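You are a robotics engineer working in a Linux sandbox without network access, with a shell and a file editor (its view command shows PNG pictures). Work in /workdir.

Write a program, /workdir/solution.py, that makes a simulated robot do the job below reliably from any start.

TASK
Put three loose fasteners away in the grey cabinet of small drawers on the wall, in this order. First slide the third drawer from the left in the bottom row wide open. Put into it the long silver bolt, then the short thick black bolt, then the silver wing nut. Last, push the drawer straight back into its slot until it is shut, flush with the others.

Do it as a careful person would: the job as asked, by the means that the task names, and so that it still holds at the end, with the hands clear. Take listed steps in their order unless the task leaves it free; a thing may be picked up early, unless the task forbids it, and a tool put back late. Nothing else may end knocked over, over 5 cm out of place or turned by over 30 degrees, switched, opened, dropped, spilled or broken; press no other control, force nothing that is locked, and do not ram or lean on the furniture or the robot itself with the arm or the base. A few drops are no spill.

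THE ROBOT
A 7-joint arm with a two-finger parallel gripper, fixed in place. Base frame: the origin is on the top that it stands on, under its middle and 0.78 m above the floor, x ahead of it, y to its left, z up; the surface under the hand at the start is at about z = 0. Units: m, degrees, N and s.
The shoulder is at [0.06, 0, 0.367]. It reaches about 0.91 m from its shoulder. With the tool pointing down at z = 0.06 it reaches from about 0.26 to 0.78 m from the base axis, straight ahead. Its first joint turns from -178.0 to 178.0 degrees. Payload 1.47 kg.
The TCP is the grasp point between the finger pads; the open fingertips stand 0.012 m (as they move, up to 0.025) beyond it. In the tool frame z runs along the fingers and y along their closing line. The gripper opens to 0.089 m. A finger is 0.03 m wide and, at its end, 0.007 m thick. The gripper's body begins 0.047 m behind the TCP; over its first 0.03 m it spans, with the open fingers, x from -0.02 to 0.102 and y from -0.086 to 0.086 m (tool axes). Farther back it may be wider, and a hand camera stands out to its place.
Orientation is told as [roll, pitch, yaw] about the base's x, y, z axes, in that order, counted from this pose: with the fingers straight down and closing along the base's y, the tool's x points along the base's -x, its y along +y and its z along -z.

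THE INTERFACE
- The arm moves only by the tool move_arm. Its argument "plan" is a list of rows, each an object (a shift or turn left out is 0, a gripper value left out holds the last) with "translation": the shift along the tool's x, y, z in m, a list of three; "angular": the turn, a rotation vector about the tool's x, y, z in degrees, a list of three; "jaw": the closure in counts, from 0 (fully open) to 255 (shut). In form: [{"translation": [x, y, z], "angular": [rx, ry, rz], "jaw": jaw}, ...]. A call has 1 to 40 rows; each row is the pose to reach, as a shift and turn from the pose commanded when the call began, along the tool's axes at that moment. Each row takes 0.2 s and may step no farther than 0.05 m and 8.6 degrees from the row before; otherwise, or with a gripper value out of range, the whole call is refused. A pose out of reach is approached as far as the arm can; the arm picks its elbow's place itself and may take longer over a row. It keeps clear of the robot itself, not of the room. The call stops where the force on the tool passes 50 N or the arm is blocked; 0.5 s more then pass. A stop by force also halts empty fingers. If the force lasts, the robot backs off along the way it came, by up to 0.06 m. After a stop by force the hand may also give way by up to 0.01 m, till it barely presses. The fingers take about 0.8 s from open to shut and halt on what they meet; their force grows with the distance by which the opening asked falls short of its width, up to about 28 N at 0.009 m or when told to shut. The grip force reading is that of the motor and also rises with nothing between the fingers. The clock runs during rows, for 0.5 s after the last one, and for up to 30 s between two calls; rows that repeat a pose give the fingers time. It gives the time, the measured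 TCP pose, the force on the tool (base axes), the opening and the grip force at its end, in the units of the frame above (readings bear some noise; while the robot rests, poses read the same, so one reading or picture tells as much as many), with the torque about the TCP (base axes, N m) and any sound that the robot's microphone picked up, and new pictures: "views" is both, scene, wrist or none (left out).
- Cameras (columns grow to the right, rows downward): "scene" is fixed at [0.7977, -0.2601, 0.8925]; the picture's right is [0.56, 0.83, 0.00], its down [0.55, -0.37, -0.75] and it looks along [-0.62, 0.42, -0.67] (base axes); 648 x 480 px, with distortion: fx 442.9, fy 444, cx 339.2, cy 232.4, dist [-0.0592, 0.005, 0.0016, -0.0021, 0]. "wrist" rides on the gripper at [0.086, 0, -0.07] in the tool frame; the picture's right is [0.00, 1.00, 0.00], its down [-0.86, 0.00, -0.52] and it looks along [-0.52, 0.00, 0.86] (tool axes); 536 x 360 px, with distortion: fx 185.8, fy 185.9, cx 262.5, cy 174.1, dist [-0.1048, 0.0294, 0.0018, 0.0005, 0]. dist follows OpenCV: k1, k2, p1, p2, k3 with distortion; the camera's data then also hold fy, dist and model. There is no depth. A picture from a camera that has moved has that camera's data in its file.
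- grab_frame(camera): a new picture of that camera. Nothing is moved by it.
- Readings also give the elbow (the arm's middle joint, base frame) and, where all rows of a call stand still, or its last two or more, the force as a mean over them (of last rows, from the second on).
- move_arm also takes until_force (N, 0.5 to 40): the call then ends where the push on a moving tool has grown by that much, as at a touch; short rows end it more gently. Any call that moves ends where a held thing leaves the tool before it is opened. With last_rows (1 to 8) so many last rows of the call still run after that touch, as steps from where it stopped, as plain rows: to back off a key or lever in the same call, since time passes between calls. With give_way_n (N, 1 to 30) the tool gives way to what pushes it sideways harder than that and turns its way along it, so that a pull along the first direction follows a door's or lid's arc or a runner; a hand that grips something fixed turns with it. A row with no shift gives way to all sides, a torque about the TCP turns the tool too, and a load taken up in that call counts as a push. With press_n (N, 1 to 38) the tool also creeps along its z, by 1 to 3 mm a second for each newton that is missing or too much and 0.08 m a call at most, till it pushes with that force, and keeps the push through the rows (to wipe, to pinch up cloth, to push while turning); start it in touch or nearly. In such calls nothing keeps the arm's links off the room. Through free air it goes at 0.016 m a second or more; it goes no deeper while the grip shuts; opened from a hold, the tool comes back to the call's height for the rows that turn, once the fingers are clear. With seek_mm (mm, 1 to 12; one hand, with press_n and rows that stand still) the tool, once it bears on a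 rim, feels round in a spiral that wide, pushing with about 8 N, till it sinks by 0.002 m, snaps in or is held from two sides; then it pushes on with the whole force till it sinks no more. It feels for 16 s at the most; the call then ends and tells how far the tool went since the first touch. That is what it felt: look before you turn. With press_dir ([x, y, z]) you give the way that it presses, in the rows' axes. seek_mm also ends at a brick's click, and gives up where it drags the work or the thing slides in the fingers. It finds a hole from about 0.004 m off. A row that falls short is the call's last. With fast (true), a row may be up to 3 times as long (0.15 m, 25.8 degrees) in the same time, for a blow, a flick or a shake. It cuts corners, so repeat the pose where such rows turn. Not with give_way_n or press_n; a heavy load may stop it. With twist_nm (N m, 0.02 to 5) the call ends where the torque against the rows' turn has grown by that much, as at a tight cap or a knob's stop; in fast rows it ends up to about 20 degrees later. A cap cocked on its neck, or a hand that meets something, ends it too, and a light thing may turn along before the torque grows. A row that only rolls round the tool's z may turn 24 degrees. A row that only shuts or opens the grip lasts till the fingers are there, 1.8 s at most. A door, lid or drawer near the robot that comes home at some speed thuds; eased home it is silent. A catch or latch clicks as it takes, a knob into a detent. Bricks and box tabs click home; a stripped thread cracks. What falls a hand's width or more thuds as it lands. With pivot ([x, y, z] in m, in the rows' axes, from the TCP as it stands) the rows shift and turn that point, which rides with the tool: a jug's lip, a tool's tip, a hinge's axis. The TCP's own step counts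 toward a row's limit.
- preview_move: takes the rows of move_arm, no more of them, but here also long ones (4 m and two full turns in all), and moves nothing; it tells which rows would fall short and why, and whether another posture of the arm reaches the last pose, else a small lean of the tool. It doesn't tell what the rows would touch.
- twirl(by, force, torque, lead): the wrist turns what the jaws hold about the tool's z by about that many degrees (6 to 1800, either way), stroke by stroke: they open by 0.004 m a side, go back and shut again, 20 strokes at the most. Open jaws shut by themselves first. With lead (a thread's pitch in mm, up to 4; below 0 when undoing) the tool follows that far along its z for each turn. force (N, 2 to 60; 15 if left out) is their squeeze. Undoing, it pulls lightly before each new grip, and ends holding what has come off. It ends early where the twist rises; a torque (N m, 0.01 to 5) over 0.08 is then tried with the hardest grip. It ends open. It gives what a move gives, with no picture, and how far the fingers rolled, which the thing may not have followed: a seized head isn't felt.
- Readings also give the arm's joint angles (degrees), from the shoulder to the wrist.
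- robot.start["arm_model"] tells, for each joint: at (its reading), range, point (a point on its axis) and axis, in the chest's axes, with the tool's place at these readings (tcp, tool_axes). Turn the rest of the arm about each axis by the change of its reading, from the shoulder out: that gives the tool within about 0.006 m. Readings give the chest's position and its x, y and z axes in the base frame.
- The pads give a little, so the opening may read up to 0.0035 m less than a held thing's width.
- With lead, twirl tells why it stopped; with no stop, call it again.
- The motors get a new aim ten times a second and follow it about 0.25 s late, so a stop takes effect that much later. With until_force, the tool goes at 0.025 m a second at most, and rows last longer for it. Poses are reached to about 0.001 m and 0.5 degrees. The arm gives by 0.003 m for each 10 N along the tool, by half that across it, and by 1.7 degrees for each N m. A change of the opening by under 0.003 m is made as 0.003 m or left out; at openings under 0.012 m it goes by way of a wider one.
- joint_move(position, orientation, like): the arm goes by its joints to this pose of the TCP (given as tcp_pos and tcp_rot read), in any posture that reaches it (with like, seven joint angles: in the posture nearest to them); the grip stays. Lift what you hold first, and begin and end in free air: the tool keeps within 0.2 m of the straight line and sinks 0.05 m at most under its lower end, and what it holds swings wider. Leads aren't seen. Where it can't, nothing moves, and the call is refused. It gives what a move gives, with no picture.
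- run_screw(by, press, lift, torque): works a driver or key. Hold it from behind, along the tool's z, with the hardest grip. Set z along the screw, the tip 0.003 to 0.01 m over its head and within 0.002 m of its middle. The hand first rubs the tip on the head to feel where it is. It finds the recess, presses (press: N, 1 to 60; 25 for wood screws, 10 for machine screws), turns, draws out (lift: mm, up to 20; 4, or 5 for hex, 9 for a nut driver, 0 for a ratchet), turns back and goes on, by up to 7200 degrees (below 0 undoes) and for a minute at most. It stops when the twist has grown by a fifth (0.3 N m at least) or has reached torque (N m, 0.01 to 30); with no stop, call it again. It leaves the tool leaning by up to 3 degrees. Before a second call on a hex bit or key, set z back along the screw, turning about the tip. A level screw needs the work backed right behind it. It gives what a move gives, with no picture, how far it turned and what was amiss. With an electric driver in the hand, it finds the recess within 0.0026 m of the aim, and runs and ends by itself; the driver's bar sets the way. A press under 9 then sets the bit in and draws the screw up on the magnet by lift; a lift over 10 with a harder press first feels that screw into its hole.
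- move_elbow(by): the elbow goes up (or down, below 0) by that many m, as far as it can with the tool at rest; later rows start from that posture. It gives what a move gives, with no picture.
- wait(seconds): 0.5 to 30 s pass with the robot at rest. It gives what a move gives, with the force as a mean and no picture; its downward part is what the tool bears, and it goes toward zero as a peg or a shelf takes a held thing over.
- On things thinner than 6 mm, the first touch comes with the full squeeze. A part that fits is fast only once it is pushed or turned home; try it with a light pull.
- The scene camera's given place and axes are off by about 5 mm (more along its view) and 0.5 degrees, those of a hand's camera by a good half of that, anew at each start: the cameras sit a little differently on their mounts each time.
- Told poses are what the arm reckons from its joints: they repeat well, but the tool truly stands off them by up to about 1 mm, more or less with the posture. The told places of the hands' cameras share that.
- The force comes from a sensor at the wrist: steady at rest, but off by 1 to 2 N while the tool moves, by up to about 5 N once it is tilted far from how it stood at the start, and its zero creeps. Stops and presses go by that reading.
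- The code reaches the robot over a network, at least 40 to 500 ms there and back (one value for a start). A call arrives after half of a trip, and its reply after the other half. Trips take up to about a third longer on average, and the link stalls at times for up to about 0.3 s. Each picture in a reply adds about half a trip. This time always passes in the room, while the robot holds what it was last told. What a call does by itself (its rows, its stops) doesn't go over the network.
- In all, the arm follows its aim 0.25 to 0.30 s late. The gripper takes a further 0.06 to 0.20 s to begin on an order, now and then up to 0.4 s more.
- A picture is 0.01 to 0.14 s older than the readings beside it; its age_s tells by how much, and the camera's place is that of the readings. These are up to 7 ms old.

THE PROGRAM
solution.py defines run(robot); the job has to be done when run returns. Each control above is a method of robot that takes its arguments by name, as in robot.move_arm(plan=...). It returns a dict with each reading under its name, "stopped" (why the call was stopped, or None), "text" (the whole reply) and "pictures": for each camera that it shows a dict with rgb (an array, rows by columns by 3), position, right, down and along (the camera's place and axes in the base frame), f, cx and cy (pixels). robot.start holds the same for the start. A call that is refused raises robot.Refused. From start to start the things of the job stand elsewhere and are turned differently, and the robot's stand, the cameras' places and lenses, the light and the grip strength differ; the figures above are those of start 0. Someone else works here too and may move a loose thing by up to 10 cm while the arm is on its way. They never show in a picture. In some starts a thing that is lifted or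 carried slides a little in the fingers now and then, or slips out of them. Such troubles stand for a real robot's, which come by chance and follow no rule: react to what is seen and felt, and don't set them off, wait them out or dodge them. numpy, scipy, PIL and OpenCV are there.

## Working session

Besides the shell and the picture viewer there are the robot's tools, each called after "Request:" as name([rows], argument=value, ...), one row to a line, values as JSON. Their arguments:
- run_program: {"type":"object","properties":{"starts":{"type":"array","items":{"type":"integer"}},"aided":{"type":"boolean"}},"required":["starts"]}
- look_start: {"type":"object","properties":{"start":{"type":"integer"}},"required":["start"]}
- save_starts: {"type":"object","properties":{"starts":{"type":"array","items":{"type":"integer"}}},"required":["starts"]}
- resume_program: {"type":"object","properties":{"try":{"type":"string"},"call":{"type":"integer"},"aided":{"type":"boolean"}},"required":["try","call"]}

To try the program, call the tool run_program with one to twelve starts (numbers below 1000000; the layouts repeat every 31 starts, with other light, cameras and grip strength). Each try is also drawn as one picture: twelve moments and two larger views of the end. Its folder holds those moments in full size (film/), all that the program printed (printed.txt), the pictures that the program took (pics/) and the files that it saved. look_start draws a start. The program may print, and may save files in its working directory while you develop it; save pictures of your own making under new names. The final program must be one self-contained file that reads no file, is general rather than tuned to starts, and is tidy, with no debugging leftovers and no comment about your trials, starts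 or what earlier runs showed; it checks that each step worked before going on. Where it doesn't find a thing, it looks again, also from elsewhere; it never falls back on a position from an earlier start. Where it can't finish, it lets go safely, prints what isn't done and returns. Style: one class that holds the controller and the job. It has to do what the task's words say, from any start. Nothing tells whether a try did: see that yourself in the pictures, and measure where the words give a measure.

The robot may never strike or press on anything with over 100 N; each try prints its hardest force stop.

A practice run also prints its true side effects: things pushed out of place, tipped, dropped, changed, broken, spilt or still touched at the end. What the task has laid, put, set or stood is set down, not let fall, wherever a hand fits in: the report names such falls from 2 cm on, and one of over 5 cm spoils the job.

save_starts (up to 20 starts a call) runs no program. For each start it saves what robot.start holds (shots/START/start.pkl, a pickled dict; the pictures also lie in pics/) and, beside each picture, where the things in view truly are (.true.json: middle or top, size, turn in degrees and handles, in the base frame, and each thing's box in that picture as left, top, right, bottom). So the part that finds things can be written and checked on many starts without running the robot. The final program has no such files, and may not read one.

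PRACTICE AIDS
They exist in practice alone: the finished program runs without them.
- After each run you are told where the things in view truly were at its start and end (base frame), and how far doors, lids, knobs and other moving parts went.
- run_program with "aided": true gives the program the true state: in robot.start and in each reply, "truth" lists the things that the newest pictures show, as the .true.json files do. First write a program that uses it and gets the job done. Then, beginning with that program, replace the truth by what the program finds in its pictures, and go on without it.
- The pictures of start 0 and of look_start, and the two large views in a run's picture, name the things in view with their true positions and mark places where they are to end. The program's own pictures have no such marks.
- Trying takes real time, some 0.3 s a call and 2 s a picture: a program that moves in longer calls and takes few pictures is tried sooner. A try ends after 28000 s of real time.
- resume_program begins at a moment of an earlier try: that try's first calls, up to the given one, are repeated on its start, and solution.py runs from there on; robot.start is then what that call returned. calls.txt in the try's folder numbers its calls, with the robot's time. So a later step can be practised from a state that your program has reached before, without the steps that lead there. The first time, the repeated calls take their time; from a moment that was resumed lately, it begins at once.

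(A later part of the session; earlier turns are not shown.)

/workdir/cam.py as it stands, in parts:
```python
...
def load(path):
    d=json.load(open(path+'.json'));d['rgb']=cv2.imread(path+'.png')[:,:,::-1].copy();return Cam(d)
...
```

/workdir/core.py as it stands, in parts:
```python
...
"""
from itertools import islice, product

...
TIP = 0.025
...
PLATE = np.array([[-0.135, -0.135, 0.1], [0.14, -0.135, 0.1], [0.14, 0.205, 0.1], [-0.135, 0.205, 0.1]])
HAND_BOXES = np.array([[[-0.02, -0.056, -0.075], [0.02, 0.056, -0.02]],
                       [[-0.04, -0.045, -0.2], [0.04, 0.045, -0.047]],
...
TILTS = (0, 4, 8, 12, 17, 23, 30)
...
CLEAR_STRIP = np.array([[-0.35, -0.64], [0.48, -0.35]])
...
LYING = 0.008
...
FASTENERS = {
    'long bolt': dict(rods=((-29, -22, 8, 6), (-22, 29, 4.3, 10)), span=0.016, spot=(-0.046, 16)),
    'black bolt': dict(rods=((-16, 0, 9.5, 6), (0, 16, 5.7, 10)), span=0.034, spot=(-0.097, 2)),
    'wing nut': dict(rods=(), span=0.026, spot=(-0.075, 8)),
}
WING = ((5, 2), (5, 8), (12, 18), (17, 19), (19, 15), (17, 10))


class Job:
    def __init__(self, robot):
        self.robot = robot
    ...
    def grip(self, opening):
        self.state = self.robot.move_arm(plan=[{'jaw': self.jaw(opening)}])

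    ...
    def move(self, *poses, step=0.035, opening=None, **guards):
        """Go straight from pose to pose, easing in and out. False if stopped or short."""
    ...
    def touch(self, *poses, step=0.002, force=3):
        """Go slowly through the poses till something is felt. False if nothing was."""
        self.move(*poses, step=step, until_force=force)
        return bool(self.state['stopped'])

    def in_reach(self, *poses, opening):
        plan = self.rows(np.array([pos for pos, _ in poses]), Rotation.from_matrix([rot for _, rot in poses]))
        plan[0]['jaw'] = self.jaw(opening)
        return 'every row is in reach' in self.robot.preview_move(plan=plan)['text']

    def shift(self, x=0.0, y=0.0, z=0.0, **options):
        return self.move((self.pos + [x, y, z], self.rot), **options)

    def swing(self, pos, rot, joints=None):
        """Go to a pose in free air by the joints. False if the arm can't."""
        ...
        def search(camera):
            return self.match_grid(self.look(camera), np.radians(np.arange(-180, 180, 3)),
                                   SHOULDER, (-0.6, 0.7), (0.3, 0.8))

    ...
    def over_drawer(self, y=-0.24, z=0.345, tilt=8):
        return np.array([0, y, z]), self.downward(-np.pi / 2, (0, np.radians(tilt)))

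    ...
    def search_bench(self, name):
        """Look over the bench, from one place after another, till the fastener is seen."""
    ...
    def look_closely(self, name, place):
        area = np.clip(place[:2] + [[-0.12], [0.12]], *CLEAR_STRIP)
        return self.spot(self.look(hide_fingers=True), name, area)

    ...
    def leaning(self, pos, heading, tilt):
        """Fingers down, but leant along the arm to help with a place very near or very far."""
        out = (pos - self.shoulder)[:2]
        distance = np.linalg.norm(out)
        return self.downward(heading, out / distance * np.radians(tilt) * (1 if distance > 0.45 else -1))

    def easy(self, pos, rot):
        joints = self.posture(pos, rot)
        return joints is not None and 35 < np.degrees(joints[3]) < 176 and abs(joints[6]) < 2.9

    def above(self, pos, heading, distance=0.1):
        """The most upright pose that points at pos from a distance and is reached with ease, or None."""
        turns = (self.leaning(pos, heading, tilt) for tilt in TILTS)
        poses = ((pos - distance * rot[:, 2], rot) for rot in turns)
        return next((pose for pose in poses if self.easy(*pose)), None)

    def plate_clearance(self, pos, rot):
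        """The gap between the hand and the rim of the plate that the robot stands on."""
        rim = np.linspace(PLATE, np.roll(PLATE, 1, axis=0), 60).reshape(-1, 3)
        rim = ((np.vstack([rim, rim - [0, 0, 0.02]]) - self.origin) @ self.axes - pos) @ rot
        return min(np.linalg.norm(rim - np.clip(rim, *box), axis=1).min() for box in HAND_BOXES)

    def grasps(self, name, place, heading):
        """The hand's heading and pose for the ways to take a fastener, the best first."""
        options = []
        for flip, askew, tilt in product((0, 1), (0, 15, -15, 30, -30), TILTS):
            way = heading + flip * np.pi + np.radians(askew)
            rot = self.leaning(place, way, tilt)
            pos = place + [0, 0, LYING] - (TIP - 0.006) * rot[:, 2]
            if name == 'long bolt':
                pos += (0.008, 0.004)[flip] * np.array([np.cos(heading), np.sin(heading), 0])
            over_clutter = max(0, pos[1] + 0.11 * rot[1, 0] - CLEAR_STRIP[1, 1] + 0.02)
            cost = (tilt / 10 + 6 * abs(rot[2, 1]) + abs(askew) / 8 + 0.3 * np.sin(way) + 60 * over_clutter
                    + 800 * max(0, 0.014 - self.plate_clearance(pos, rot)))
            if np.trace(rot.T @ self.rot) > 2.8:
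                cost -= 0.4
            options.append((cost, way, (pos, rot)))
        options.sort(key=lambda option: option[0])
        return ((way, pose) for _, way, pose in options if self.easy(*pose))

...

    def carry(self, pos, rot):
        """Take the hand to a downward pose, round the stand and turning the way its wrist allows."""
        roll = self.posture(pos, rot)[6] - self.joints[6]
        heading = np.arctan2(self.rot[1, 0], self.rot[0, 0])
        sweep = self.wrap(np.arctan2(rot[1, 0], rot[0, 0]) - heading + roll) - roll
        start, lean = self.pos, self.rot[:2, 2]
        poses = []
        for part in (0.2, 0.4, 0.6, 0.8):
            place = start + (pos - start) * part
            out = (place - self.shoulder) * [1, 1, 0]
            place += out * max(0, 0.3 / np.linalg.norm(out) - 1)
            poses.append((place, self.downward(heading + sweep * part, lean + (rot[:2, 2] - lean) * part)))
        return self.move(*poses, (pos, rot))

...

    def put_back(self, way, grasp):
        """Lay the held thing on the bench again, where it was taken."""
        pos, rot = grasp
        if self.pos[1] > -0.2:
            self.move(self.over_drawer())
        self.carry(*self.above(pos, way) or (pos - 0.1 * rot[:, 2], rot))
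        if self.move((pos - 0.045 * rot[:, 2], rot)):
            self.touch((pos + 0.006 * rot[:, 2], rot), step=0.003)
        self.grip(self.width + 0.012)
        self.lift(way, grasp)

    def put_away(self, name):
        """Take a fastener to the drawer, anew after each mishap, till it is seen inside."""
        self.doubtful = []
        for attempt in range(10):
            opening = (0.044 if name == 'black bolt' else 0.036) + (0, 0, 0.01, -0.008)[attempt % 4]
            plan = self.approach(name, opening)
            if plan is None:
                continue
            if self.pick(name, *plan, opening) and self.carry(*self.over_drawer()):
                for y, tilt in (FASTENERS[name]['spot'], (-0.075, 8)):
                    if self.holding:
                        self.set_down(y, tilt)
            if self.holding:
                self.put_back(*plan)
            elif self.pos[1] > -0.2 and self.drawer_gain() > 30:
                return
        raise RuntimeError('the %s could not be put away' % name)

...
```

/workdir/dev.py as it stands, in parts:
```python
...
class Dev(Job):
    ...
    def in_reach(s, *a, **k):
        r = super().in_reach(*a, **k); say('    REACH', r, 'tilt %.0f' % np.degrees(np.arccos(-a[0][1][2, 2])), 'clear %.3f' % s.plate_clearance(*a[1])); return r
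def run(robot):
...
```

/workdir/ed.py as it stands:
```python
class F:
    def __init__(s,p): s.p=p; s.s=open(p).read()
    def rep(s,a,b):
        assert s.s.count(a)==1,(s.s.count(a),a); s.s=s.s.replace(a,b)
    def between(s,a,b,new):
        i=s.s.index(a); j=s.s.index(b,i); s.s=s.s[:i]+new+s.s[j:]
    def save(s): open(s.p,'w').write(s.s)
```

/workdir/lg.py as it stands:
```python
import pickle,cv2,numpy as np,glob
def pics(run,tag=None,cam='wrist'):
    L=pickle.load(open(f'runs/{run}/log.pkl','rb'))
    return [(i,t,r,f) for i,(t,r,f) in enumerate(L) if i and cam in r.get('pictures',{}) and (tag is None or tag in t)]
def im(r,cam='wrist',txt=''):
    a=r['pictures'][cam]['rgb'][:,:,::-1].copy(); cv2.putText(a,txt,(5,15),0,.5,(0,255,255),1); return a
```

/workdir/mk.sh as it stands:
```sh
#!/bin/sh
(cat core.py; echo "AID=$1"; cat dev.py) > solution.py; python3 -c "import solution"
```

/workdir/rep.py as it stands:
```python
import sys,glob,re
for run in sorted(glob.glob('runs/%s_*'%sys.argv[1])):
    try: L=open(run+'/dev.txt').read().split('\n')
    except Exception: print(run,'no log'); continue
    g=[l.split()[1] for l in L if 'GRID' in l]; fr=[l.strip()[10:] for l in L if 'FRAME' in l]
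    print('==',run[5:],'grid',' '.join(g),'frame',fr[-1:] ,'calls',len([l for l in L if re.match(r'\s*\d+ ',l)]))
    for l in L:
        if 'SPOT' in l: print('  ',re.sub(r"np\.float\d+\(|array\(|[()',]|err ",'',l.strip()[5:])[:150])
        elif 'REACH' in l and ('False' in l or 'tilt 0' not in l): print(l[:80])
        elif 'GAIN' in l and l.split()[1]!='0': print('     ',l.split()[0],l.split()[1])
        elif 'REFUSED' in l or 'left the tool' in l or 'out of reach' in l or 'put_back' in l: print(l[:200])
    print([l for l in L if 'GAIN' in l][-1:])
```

```bash
cd /workdir && python3 rep.py 011 | awk '/start25/{f=1} {n[f]++; if(!f||n[f]<16) print} /^\[/{f=0}'
```

```text
== 011_start18 grid 0.25 0.32 0.22 0.42 frame ['[-0.6  1.4] yaw 0.14'] calls 69
   long bolt [-165. -611.] 195 side 0.1 along 3.5 dh 2 11 [l 0.77 [-165 -611] w 0.68 [-151 -606]] 1.4s
   long bolt [-162. -607.] 195 side 0.3 along 2.9 dh 2 5 [l 0.79 [-162 -607] w 0.59 [-146 -601]] 0.6s
    REACH True tilt 12 clear 0.016
      GAIN 279
   black bolt [ 161. -592.] 219 side 3.6 along 0.7 dh 166 14 [b 0.85 [161 -592] w 0.49 [163 -601]] 1.6s
   black bolt [ 163. -593.] 54 side -0.3 along 2.3 dh 1 8 [b 0.92 [163 -593]] 1.0s
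      GAIN 668
   wing nut [ 210. -550.] 162 side -1.4 along 2.4 dh -1 8 [w 0.94 [210 -550] w 0.41 [-176 -355]] 1.0s
   wing nut [ 211. -547.] 162 side -1.3 along 2.1 dh -1 3 [w 0.88 [211 -547]] 0.4s
      GAIN 662
["    GAIN 662 [('bolt', [1, -38, 240], 88, 0), ('black', [0, -90, 240], 90, 8), ('wing ', [0, -74, 255], 90, 33)]"]
== 011_start21 grid 0.20 0.45 0.21 0.39 frame ['[-0.1  2. ] yaw 0.03'] calls 72
   long bolt [ 155. -416.] 195 side -1.7 along -0.8 dh 4 12 [l 0.86 [155 -416] w 0.61 [143 -420] l 0.88 [155 -416] w 0.62 [143 -420]] 1.6s
   long bolt [ 147. -417.] 192 side -1.4 along -6.1 dh 1 7 [l 0.74 [153 -416] w 0.54 [169 -412] l 0.76 [147 -417] w 0.51 [145 -418]] 0.9s
    REACH True tilt nan clear 0.326
      GAIN 331
   black bolt [ 301. -525.] 315 side 1.4 along -0.1 dh -1 14 [b 0.94 [301 -525]] 1.6s
   black bolt [ 303. -524.] 315 side -1.2 along -0.3 dh -1 12 [b 0.92 [303 -524]] 1.4s
      GAIN 749
   wing nut [ 309. -432.] 45 side -1.6 along -0.4 dh -1 7 [w 0.72 [309 -432]] 1.0s
   wing nut [ 309. -433.] 45 side -1.5 along -0.7 dh -1 4 [w 0.8 [309 -433]] 0.5s
      GAIN 344
["    GAIN 344 [('bolt', [1, -46, 240], 87, 0), ('black', [-1, -95, 240], -90, 0), ('wing ', [1, -74, 258], 90, 7)]"]
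== 011_start25 grid 0.42 0.27 0.53 0.38 frame ['[0.8 0.7] yaw -0.14'] calls 103
   long bolt [  11. -504.] 186 side -0.7 along 1.9 dh 1 10 [l 0.84 [11 -504] w 0.61 [5 -506] l 0.76 [17 -503] w 0.58 [32 -499]] 1.3s
   long bolt [  12. -506.] 186 side -4.1 along -1.3 dh 1 6 [l 0.67 [21 -506] l 0.81 [12 -506]] 0.7s
      GAIN 386
   black bolt [ -76. -476.] 258 side -5.0 along -0.1 dh -3 14 [b 0.95 [-76 -476]] 1.6s
   black bolt [ -78. -476.] 261 side -2.9 along -0.7 dh -0 13 [b 0.92 [-78 -476]] 1.6s
    REACH True tilt 23 clear 0.013
   black bolt [ -76. -476.] 258 side -5.0 along -0.1 dh -3 14 [b 0.95 [-76 -476]] 1.7s
   black bolt [ -78. -476.] 261 side -2.9 along -0.7 dh -0 13 [b 0.93 [-78 -476]] 1.5s
    REACH True tilt 23 clear 0.013
   black bolt [ -76. -476.] 258 side -5.0 along -0.1 dh -3 14 [b 0.94 [-76 -476]] 1.7s
   black bolt [ -78. -476.] 261 side -2.9 along -0.7 dh -0 13 [b 0.93 [-78 -476]] 1.5s
    REACH True tilt 23 clear 0.013
   black bolt [ -76. -476.] 258 side -5.0 along -0.1 dh -3 14 [b 0.95 [-76 -476]] 1.8s
   black bolt [ -78. -476.] 261 side -2.9 along -0.7 dh -0 14 [b 0.93 [-78 -476]] 1.8s
== 011_start30 grid 0.46 0.40 0.45 0.26 0.46 frame ['[0.4 1.8] yaw 0.00'] calls 77
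   long bolt [-178. -545.] 108 side -2.4 along 4.3 dh -3 7 [l 0.86 [-178 -545] w 0.61 [-179 -537]] 1.0s
   long bolt [-177. -544.] 111 side -2.2 along 4.1 dh 0 3 [l 0.85 [-177 -544] w 0.59 [-178 -540]] 0.4s
      GAIN 372
   black bolt [ 337. -531.] 6 side -4.4 along 6.3 dh 1 14 [b 0.95 [337 -531]] 1.7s
   black bolt [ 340. -521.] 6 side -3.0 along 7.7 dh 1 9 [b 0.89 [340 -521]] 1.1s
    REACH True tilt 12 clear 0.582
      GAIN 731
   wing nut [ 187. -533.] 117 side -5.4 along 6.3 dh 0 5 [w 0.89 [187 -533]] 0.7s
   wing nut [ 187. -531.] 117 side -2.9 along 6.2 dh 0 3 [w 0.9 [187 -531]] 0.4s
   wing nut [ 170. -442.] 111 side -5.4 along 6.3 dh -2 6 [w 0.91 [170 -442]] 0.8s
   wing nut [ 170. -440.] 114 side -3.5 along 5.9 dh 1 4 [w 0.89 [170 -440]] 0.5s
 89 set_down                 m t192 [  0.5 -75.9 295.9] F [ 0.1 -0.  -0.3] w0.0 [ 31  18  13 101   2  55 133] g24 stopped in row 10: the held thing left the tool 
      GAIN 463
["    GAIN 463 [('bolt', [0, -38, 240], 89, 0), ('black', [1, -88, 240], -94, 0), ('wing ', [21, -19, 237], -69, 114)]"]
```

```bash
cd /workdir && grep -n "pick" runs/011_start25/dev.txt | sed -n 6,16p | cut -c1-170; sed -n '/^ 8[3-9]/p;/^ 9[0-2]/p' runs/011_start30/dev.txt | cut -c1-170; cat > t21.py <<'E'
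from lg import *
import core
np.set_printoptions(suppress=True,linewidth=200,precision=3)
L=pickle.load(open('runs/011_start25/log.pkl','rb'))
class R: start=L[0][1]
j=core.Job(R()); j.origin,j.axes=L[-1][2]
p=np.array([-.0775,-.476,0]); h=np.radians(261)
for fl in (0,1):
  for a in (0,15,-15,30,-30,45,-45,90):
    s=''
    for t in core.TILTS:
        rot=j.leaning(p,h+fl*np.pi+np.radians(a),t); pos=p+[0,0,.008]-.019*rot[:,2]
        s+=' %3.0f%s'%(j.plate_clearance(pos,rot)*1e3,' ' if j.easy(pos,rot) else 'x')
    print(fl,'%4d'%a,s)
E
python3 t21.py
```

```text
57: 51 pick                     m t113 [ -57.2 -479.2   58.2] F [-0.4 -1.1  0.2] w43.9 [-55  13   0 158   0  32  89] g0  
58: 52 pick                     m t116 [ -67.4 -477.8   32.7] F [-0.6 -0.7  1.2] w43.9 [-55  19   0 158   0  26  88] g0 stopped in row 12: TOUCH 
59: 53 pick>lift                m t118 [ -62.4 -479.   144.7] F [ 0.  -0.3  0.2] w43.9 [-54 -26  -2 176  -1  34  89] g0  
66: 60 pick                     m t128 [ -57.  -479.5   57.9] F [-0.4 -1.1  0.1] w43.6 [-53  13  -2 158   1  32  88] g0  
67: 61 pick                     m t132 [ -67.4 -478.2   32.7] F [-0.7 -1.1  0.5] w43.6 [-56  19   0 158   0  26  89] g0 stopped in row 12: TOUCH 
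68: 62 pick>lift                m t134 [ -62.9 -478.7  145.3] F [-0.1 -0.4  0. ] w43.6 [-55 -26   0 176   0  34  89] g0  
75: 69 pick                     m t144 [ -56.4 -480.    57.9] F [-0.6 -1.1  0. ] w54.0 [-53  13  -2 158   0  32  89] g0  
76: 70 pick                     m t147 [ -66.8 -477.4   33.3] F [-0.8 -1.   0.6] w54.0 [-53  19  -2 158   2  26  88] g0 stopped in row 12: TOUCH 
77: 71 pick>lift                m t149 [ -63.  -479.   144.8] F [-0.2 -0.2  0.3] w54.0 [-53 -26  -3 176  -2  34  90] g0  
84: 78 pick                     m t160 [ -56.4 -479.8   58.4] F [-0.5 -0.9  0.1] w36.0 [-54  13  -1 158   1  32  89] g0  
85: 79 pick                     m t163 [ -68.  -477.4   31.8] F [-0.7 -1.1  1.4] w36.0 [-54  19  -1 159   1  26  88] g0 stopped in row 12: TOUCH 
 83 pick                     m t179 [ 170.1 -439.9   24.8] F [-0.1  0.   0.5] w35.6 [ 5 49  0 99  0 32 70] g0 stopped in row 15: TOUCH 
 84 pick                     m t180 [ 170.1 -440.    25.7] F [0.1 0.3 0. ] w35.6 [ 5 49  0 99  0 32 70] g0  
 85 pick>grip                m t182 [ 169.7 -440.5   25.9] F [ 0.1 -0.  -0.5] w12.5 [ 4 49  0 99  0 32 70] g28  
 86 pick>lift                m t184 [ 170.5 -440.4  147.3] F [ 0.1  0.2 -0.3] w12.5 [  5  34  -1 101   1  45  69] g28  
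 87 carry                    m t187 [  -0.2 -238.5  344.9] F [ 0.2  0.1 -0.5] w12.5 [ 21  -2   7 117   8  62 114] g28  
 88 set_down                 m t190 [  0.1 -82.2 345.4] F [ 0.1  0.2 -0.2] w12.5 [ 30  15  14  97   3  63 132] g28  
 89 set_down                 m t192 [  0.5 -75.9 295.9] F [ 0.1 -0.  -0.3] w0.0 [ 31  18  13 101   2  55 133] g24 stopped in row 10: the held thing left the tool 
 90 set_down                 m t195 [ -0.1 -82.  345. ] F [ 0.3 -0.2 -0.3] w0.0 [ 30  15  13  97   3  63 132] g23  
 91 drawer_gain>drawer_gain  m t196 [ -0.3 -82.1 344.5] F [ 0.1  0.1 -0.4] w88.8 [ 30  15  13  97   3  63 132] g0  
0    0    0x   0    0    3    8   13   19 
0   15    0x   0    0    3    8   14   19 
0  -15    0x   0    2    4    7   11   16 
0   30    0x   0    0    1    6   11   16 
0  -30    0x   0    0    5   11   18   26 
0   45    0x   0    1    6   11   18   26 
0  -45    0x   0    4   10   16   22   29 
0   90    0x   0    0    6   13   23   35 
1    0    0x   0    0    3    8   13   19 
1   15    0x   0    0    3    8   14   19 
1  -15    0x   0    2    4    7   11   16 
1   30    0x   0    0    1    6   11   16 
1  -30    0x   0    0    5   11   18   26 
1   45    0x   0    1    6   11   18   26 
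1  -45    0x   2    6   10   16   22   29 
1   90    0x   0x   0x   0x   4x  12x  22x
```

```bash
cd /workdir && python3 - <<'E'
from ed import F
f=F('core.py')
f.rep('from itertools','from collections import namedtuple\nfrom itertools')
f.between('HAND_BOXES =','TILTS =','''HAND_BOXES = np.array([[[-0.016, -0.056, -0.075], [0.016, 0.056, -0.02]],
                       [[-0.032, -0.04, -0.2], [0.032, 0.04, -0.047]],
                       [[-0.057, -0.02, -0.13], [0.108, 0.02, -0.06]]])
''')
f.rep('''(17, 10))

''','''(17, 10))

Grasp = namedtuple('Grasp', 'heading pos rot opening')

''')
f.between('    def grasps(self','    def carry(self','''    def grasps(self, name, place, heading, opening):
        """The ways to take a fastener, with the fingertips on the bench; the best first."""
        options = []
        for flip, askew, tilt in product((0, 1), np.radians([0, 15, -15, 30, -30, 45, -45]), TILTS):
            way = heading + flip * np.pi + askew
            rot = self.leaning(place, way, tilt)
            gape = opening + 0.02 * abs(askew)
            droop = (gape / 2 + 0.007) * abs(rot[2, 1]) + 0.011 * abs(rot[2, 0])
            pos = place + [0, 0, LYING] - (TIP + droop - LYING) * rot[:, 2]
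            if name == 'long bolt':
                pos += (0.008, 0.004)[flip] * np.array([np.cos(heading), np.sin(heading), 0])
            over_clutter = max(0, pos[1] + 0.11 * rot[1, 0] - CLEAR_STRIP[1, 1] + 0.02)
            cost = (tilt / 10 + 70 * rot[2, 1] ** 2 + 4 * abs(askew) + 0.3 * np.sin(way) + 60 * over_clutter
                    + 400 * max(0, 0.01 - self.plate_clearance(pos, rot)) - 0.3 * rot[:, 0] @ self.rot[:, 0])
            options.append((cost, Grasp(way, pos, rot, gape)))
        options.sort(key=lambda option: option[0])
        return (grasp for _, grasp in options if self.easy(grasp.pos, grasp.rot))

    @staticmethod
    def short_of(grasp, distance):
        return grasp.pos - distance * grasp.rot[:, 2], grasp.rot

    def lined_up(self, grasp):
        aside = (grasp.pos - self.pos) @ self.rot[:, :2]
        return np.linalg.norm(aside) < 0.025 and self.rot[:, 0] @ grasp.rot[:, 0] > -0.2

    def approach(self, name, opening):
        """Hover over a fastener and look at it again. Gives the grasp to take it, or None."""
        found, hovering = self.search_bench(name), False
        for _ in range(5):
            for grasp in islice(self.grasps(name, *found, opening), 40):
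                if hovering and self.lined_up(grasp):
                    if self.in_reach(self.short_of(grasp, 0.035), self.short_of(grasp, -0.006), opening=grasp.opening):
                        return grasp
                    continue
                hover = self.above(grasp.pos, grasp.heading)
                if hover and self.swing(*hover):
                    break
            else:
                break
            place, hovering = found[0], True
            found = self.look_closely(name, place)
            if found is None:
                self.doubtful.append(place)
                break
        return None

    def pick(self, name, grasp):
        """Feel down to the bench around a fastener, shut the fingers and lift. False if it isn't held."""
        if self.move(self.short_of(grasp, 0.035), opening=grasp.opening):
            self.touch(self.short_of(grasp, -0.005), step=0.003)
        if self.pos[2] < grasp.pos[2] + 0.007:
            self.shift(z=max(0, 1.2 * grasp.opening ** 2 - 0.01 * abs(grasp.rot[2, 1])))
            self.grip(0)
            if not (self.holding and self.width < FASTENERS[name]['span']):
                self.grip(grasp.opening)
        if not self.holding:
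            self.doubtful.append(grasp.pos * [1, 1, 0])
        return self.lift(grasp) and self.holding

    def lift(self, grasp):
        clear = self.short_of(grasp, 0.05)
        return self.move(clear, self.above(grasp.pos, grasp.heading, 0.12) or clear, step=0.025)

''')
f.between('    def put_back(self','    def put_away','''    def put_back(self, grasp):
        """Lay the held thing on the bench again, where it was taken."""
        if self.pos[1] > -0.2:
            self.move(self.over_drawer())
        self.carry(*self.above(grasp.pos, grasp.heading) or self.short_of(grasp, 0.1))
        if self.move(self.short_of(grasp, 0.045)):
            self.touch(self.short_of(grasp, -0.005), step=0.003)
        self.grip(self.width + 0.012)
        self.lift(grasp)

''')
f.rep('''            plan = self.approach(name, opening)
            if plan is None:''','''            grasp = self.approach(name, opening)
            if grasp is None:''')
f.rep('self.pick(name, *plan, opening)','self.pick(name, grasp)')
f.rep('self.put_back(*plan)','self.put_back(grasp)')
f.rep('span=0.034','span=0.037')
f.save()
f=F('dev.py'); f.rep("np.arccos(-a[0][1][2, 2])","np.arccos(min(1, -a[0][1][2, 2]))"); f.save()
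f=F('rep.py')
f.between("        if 'SPOT' in l","        elif 'REACH'","""        if 'SPOT' in l:
            m=re.search(r'side (\\S+) along (\\S+) dh (\\S+)',l); sc=max([float(x) for x in re.findall(r"\\('%s', (?:np.float\\d+\\()?([\\d.]+)"%l.split()[1][0],l)]+[0])
            if V or not m or abs(float(m[1]))>6 or abs(float(m[2]))>9 or 10<abs(float(m[3])) or sc<.72: print('  ',re.sub(r"np\\.float\\d+\\(|array\\(|[()',]|err ",'',l.strip()[5:])[:150])
        elif 'pick>grip' in l and (' w0.' in l or ' w-0' in l): print('   empty grasp',l[:4])
""")
f.rep("import sys,glob,re","import sys,glob,re\nV=len(sys.argv)>2")
f.rep("        elif 'GAIN' in l and l.split()[1]!='0': print('     ',l.split()[0],l.split()[1])\n","")
f.rep("'frame',","'gain',*[l.split()[1] for l in L if 'GAIN' in l][1:],'frame',")
f.rep("print(l[:200])","print(l[:60],l[l.rfind(' g'):][:90])")
f.rep("print([l for l in L if 'GAIN' in l][-1:])","print('   ',*[l[l.find('['):] for l in L if 'GAIN' in l][-1:])")
f.save()
f=F('t21.py'); f.s=f.s[:f.s.index('for fl in')]+'''j.state=[r for t,r,_ in L if t=='approach' and 'tcp_pos' in r][2]
for g in core.islice(j.grasps('black bolt',p,h,.044),10): print(round(np.degrees(g.heading-h)),round(np.degrees(np.arccos(-g.rot[2,2]))),round(j.plate_clearance(g.pos,g.rot)*1e3,1),g.pos)
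'''; f.save()
E
./mk.sh False; python3 t21.py
```

```text
0 4 0.0 [-0.076 -0.476  0.027]
-15 4 2.5 [-0.076 -0.476  0.027]
-15 8 5.7 [-0.075 -0.477  0.029]
135 8 11.9 [-0.075 -0.477  0.03 ]
-30 8 5.9 [-0.074 -0.477  0.03 ]
-30 12 12.5 [-0.073 -0.477  0.032]
15 4 0.0 [-0.076 -0.476  0.027]
165 4 2.5 [-0.076 -0.476  0.027]
45 12 12.8 [-0.073 -0.477  0.031]
135 4 6.8 [-0.076 -0.476  0.027]
```

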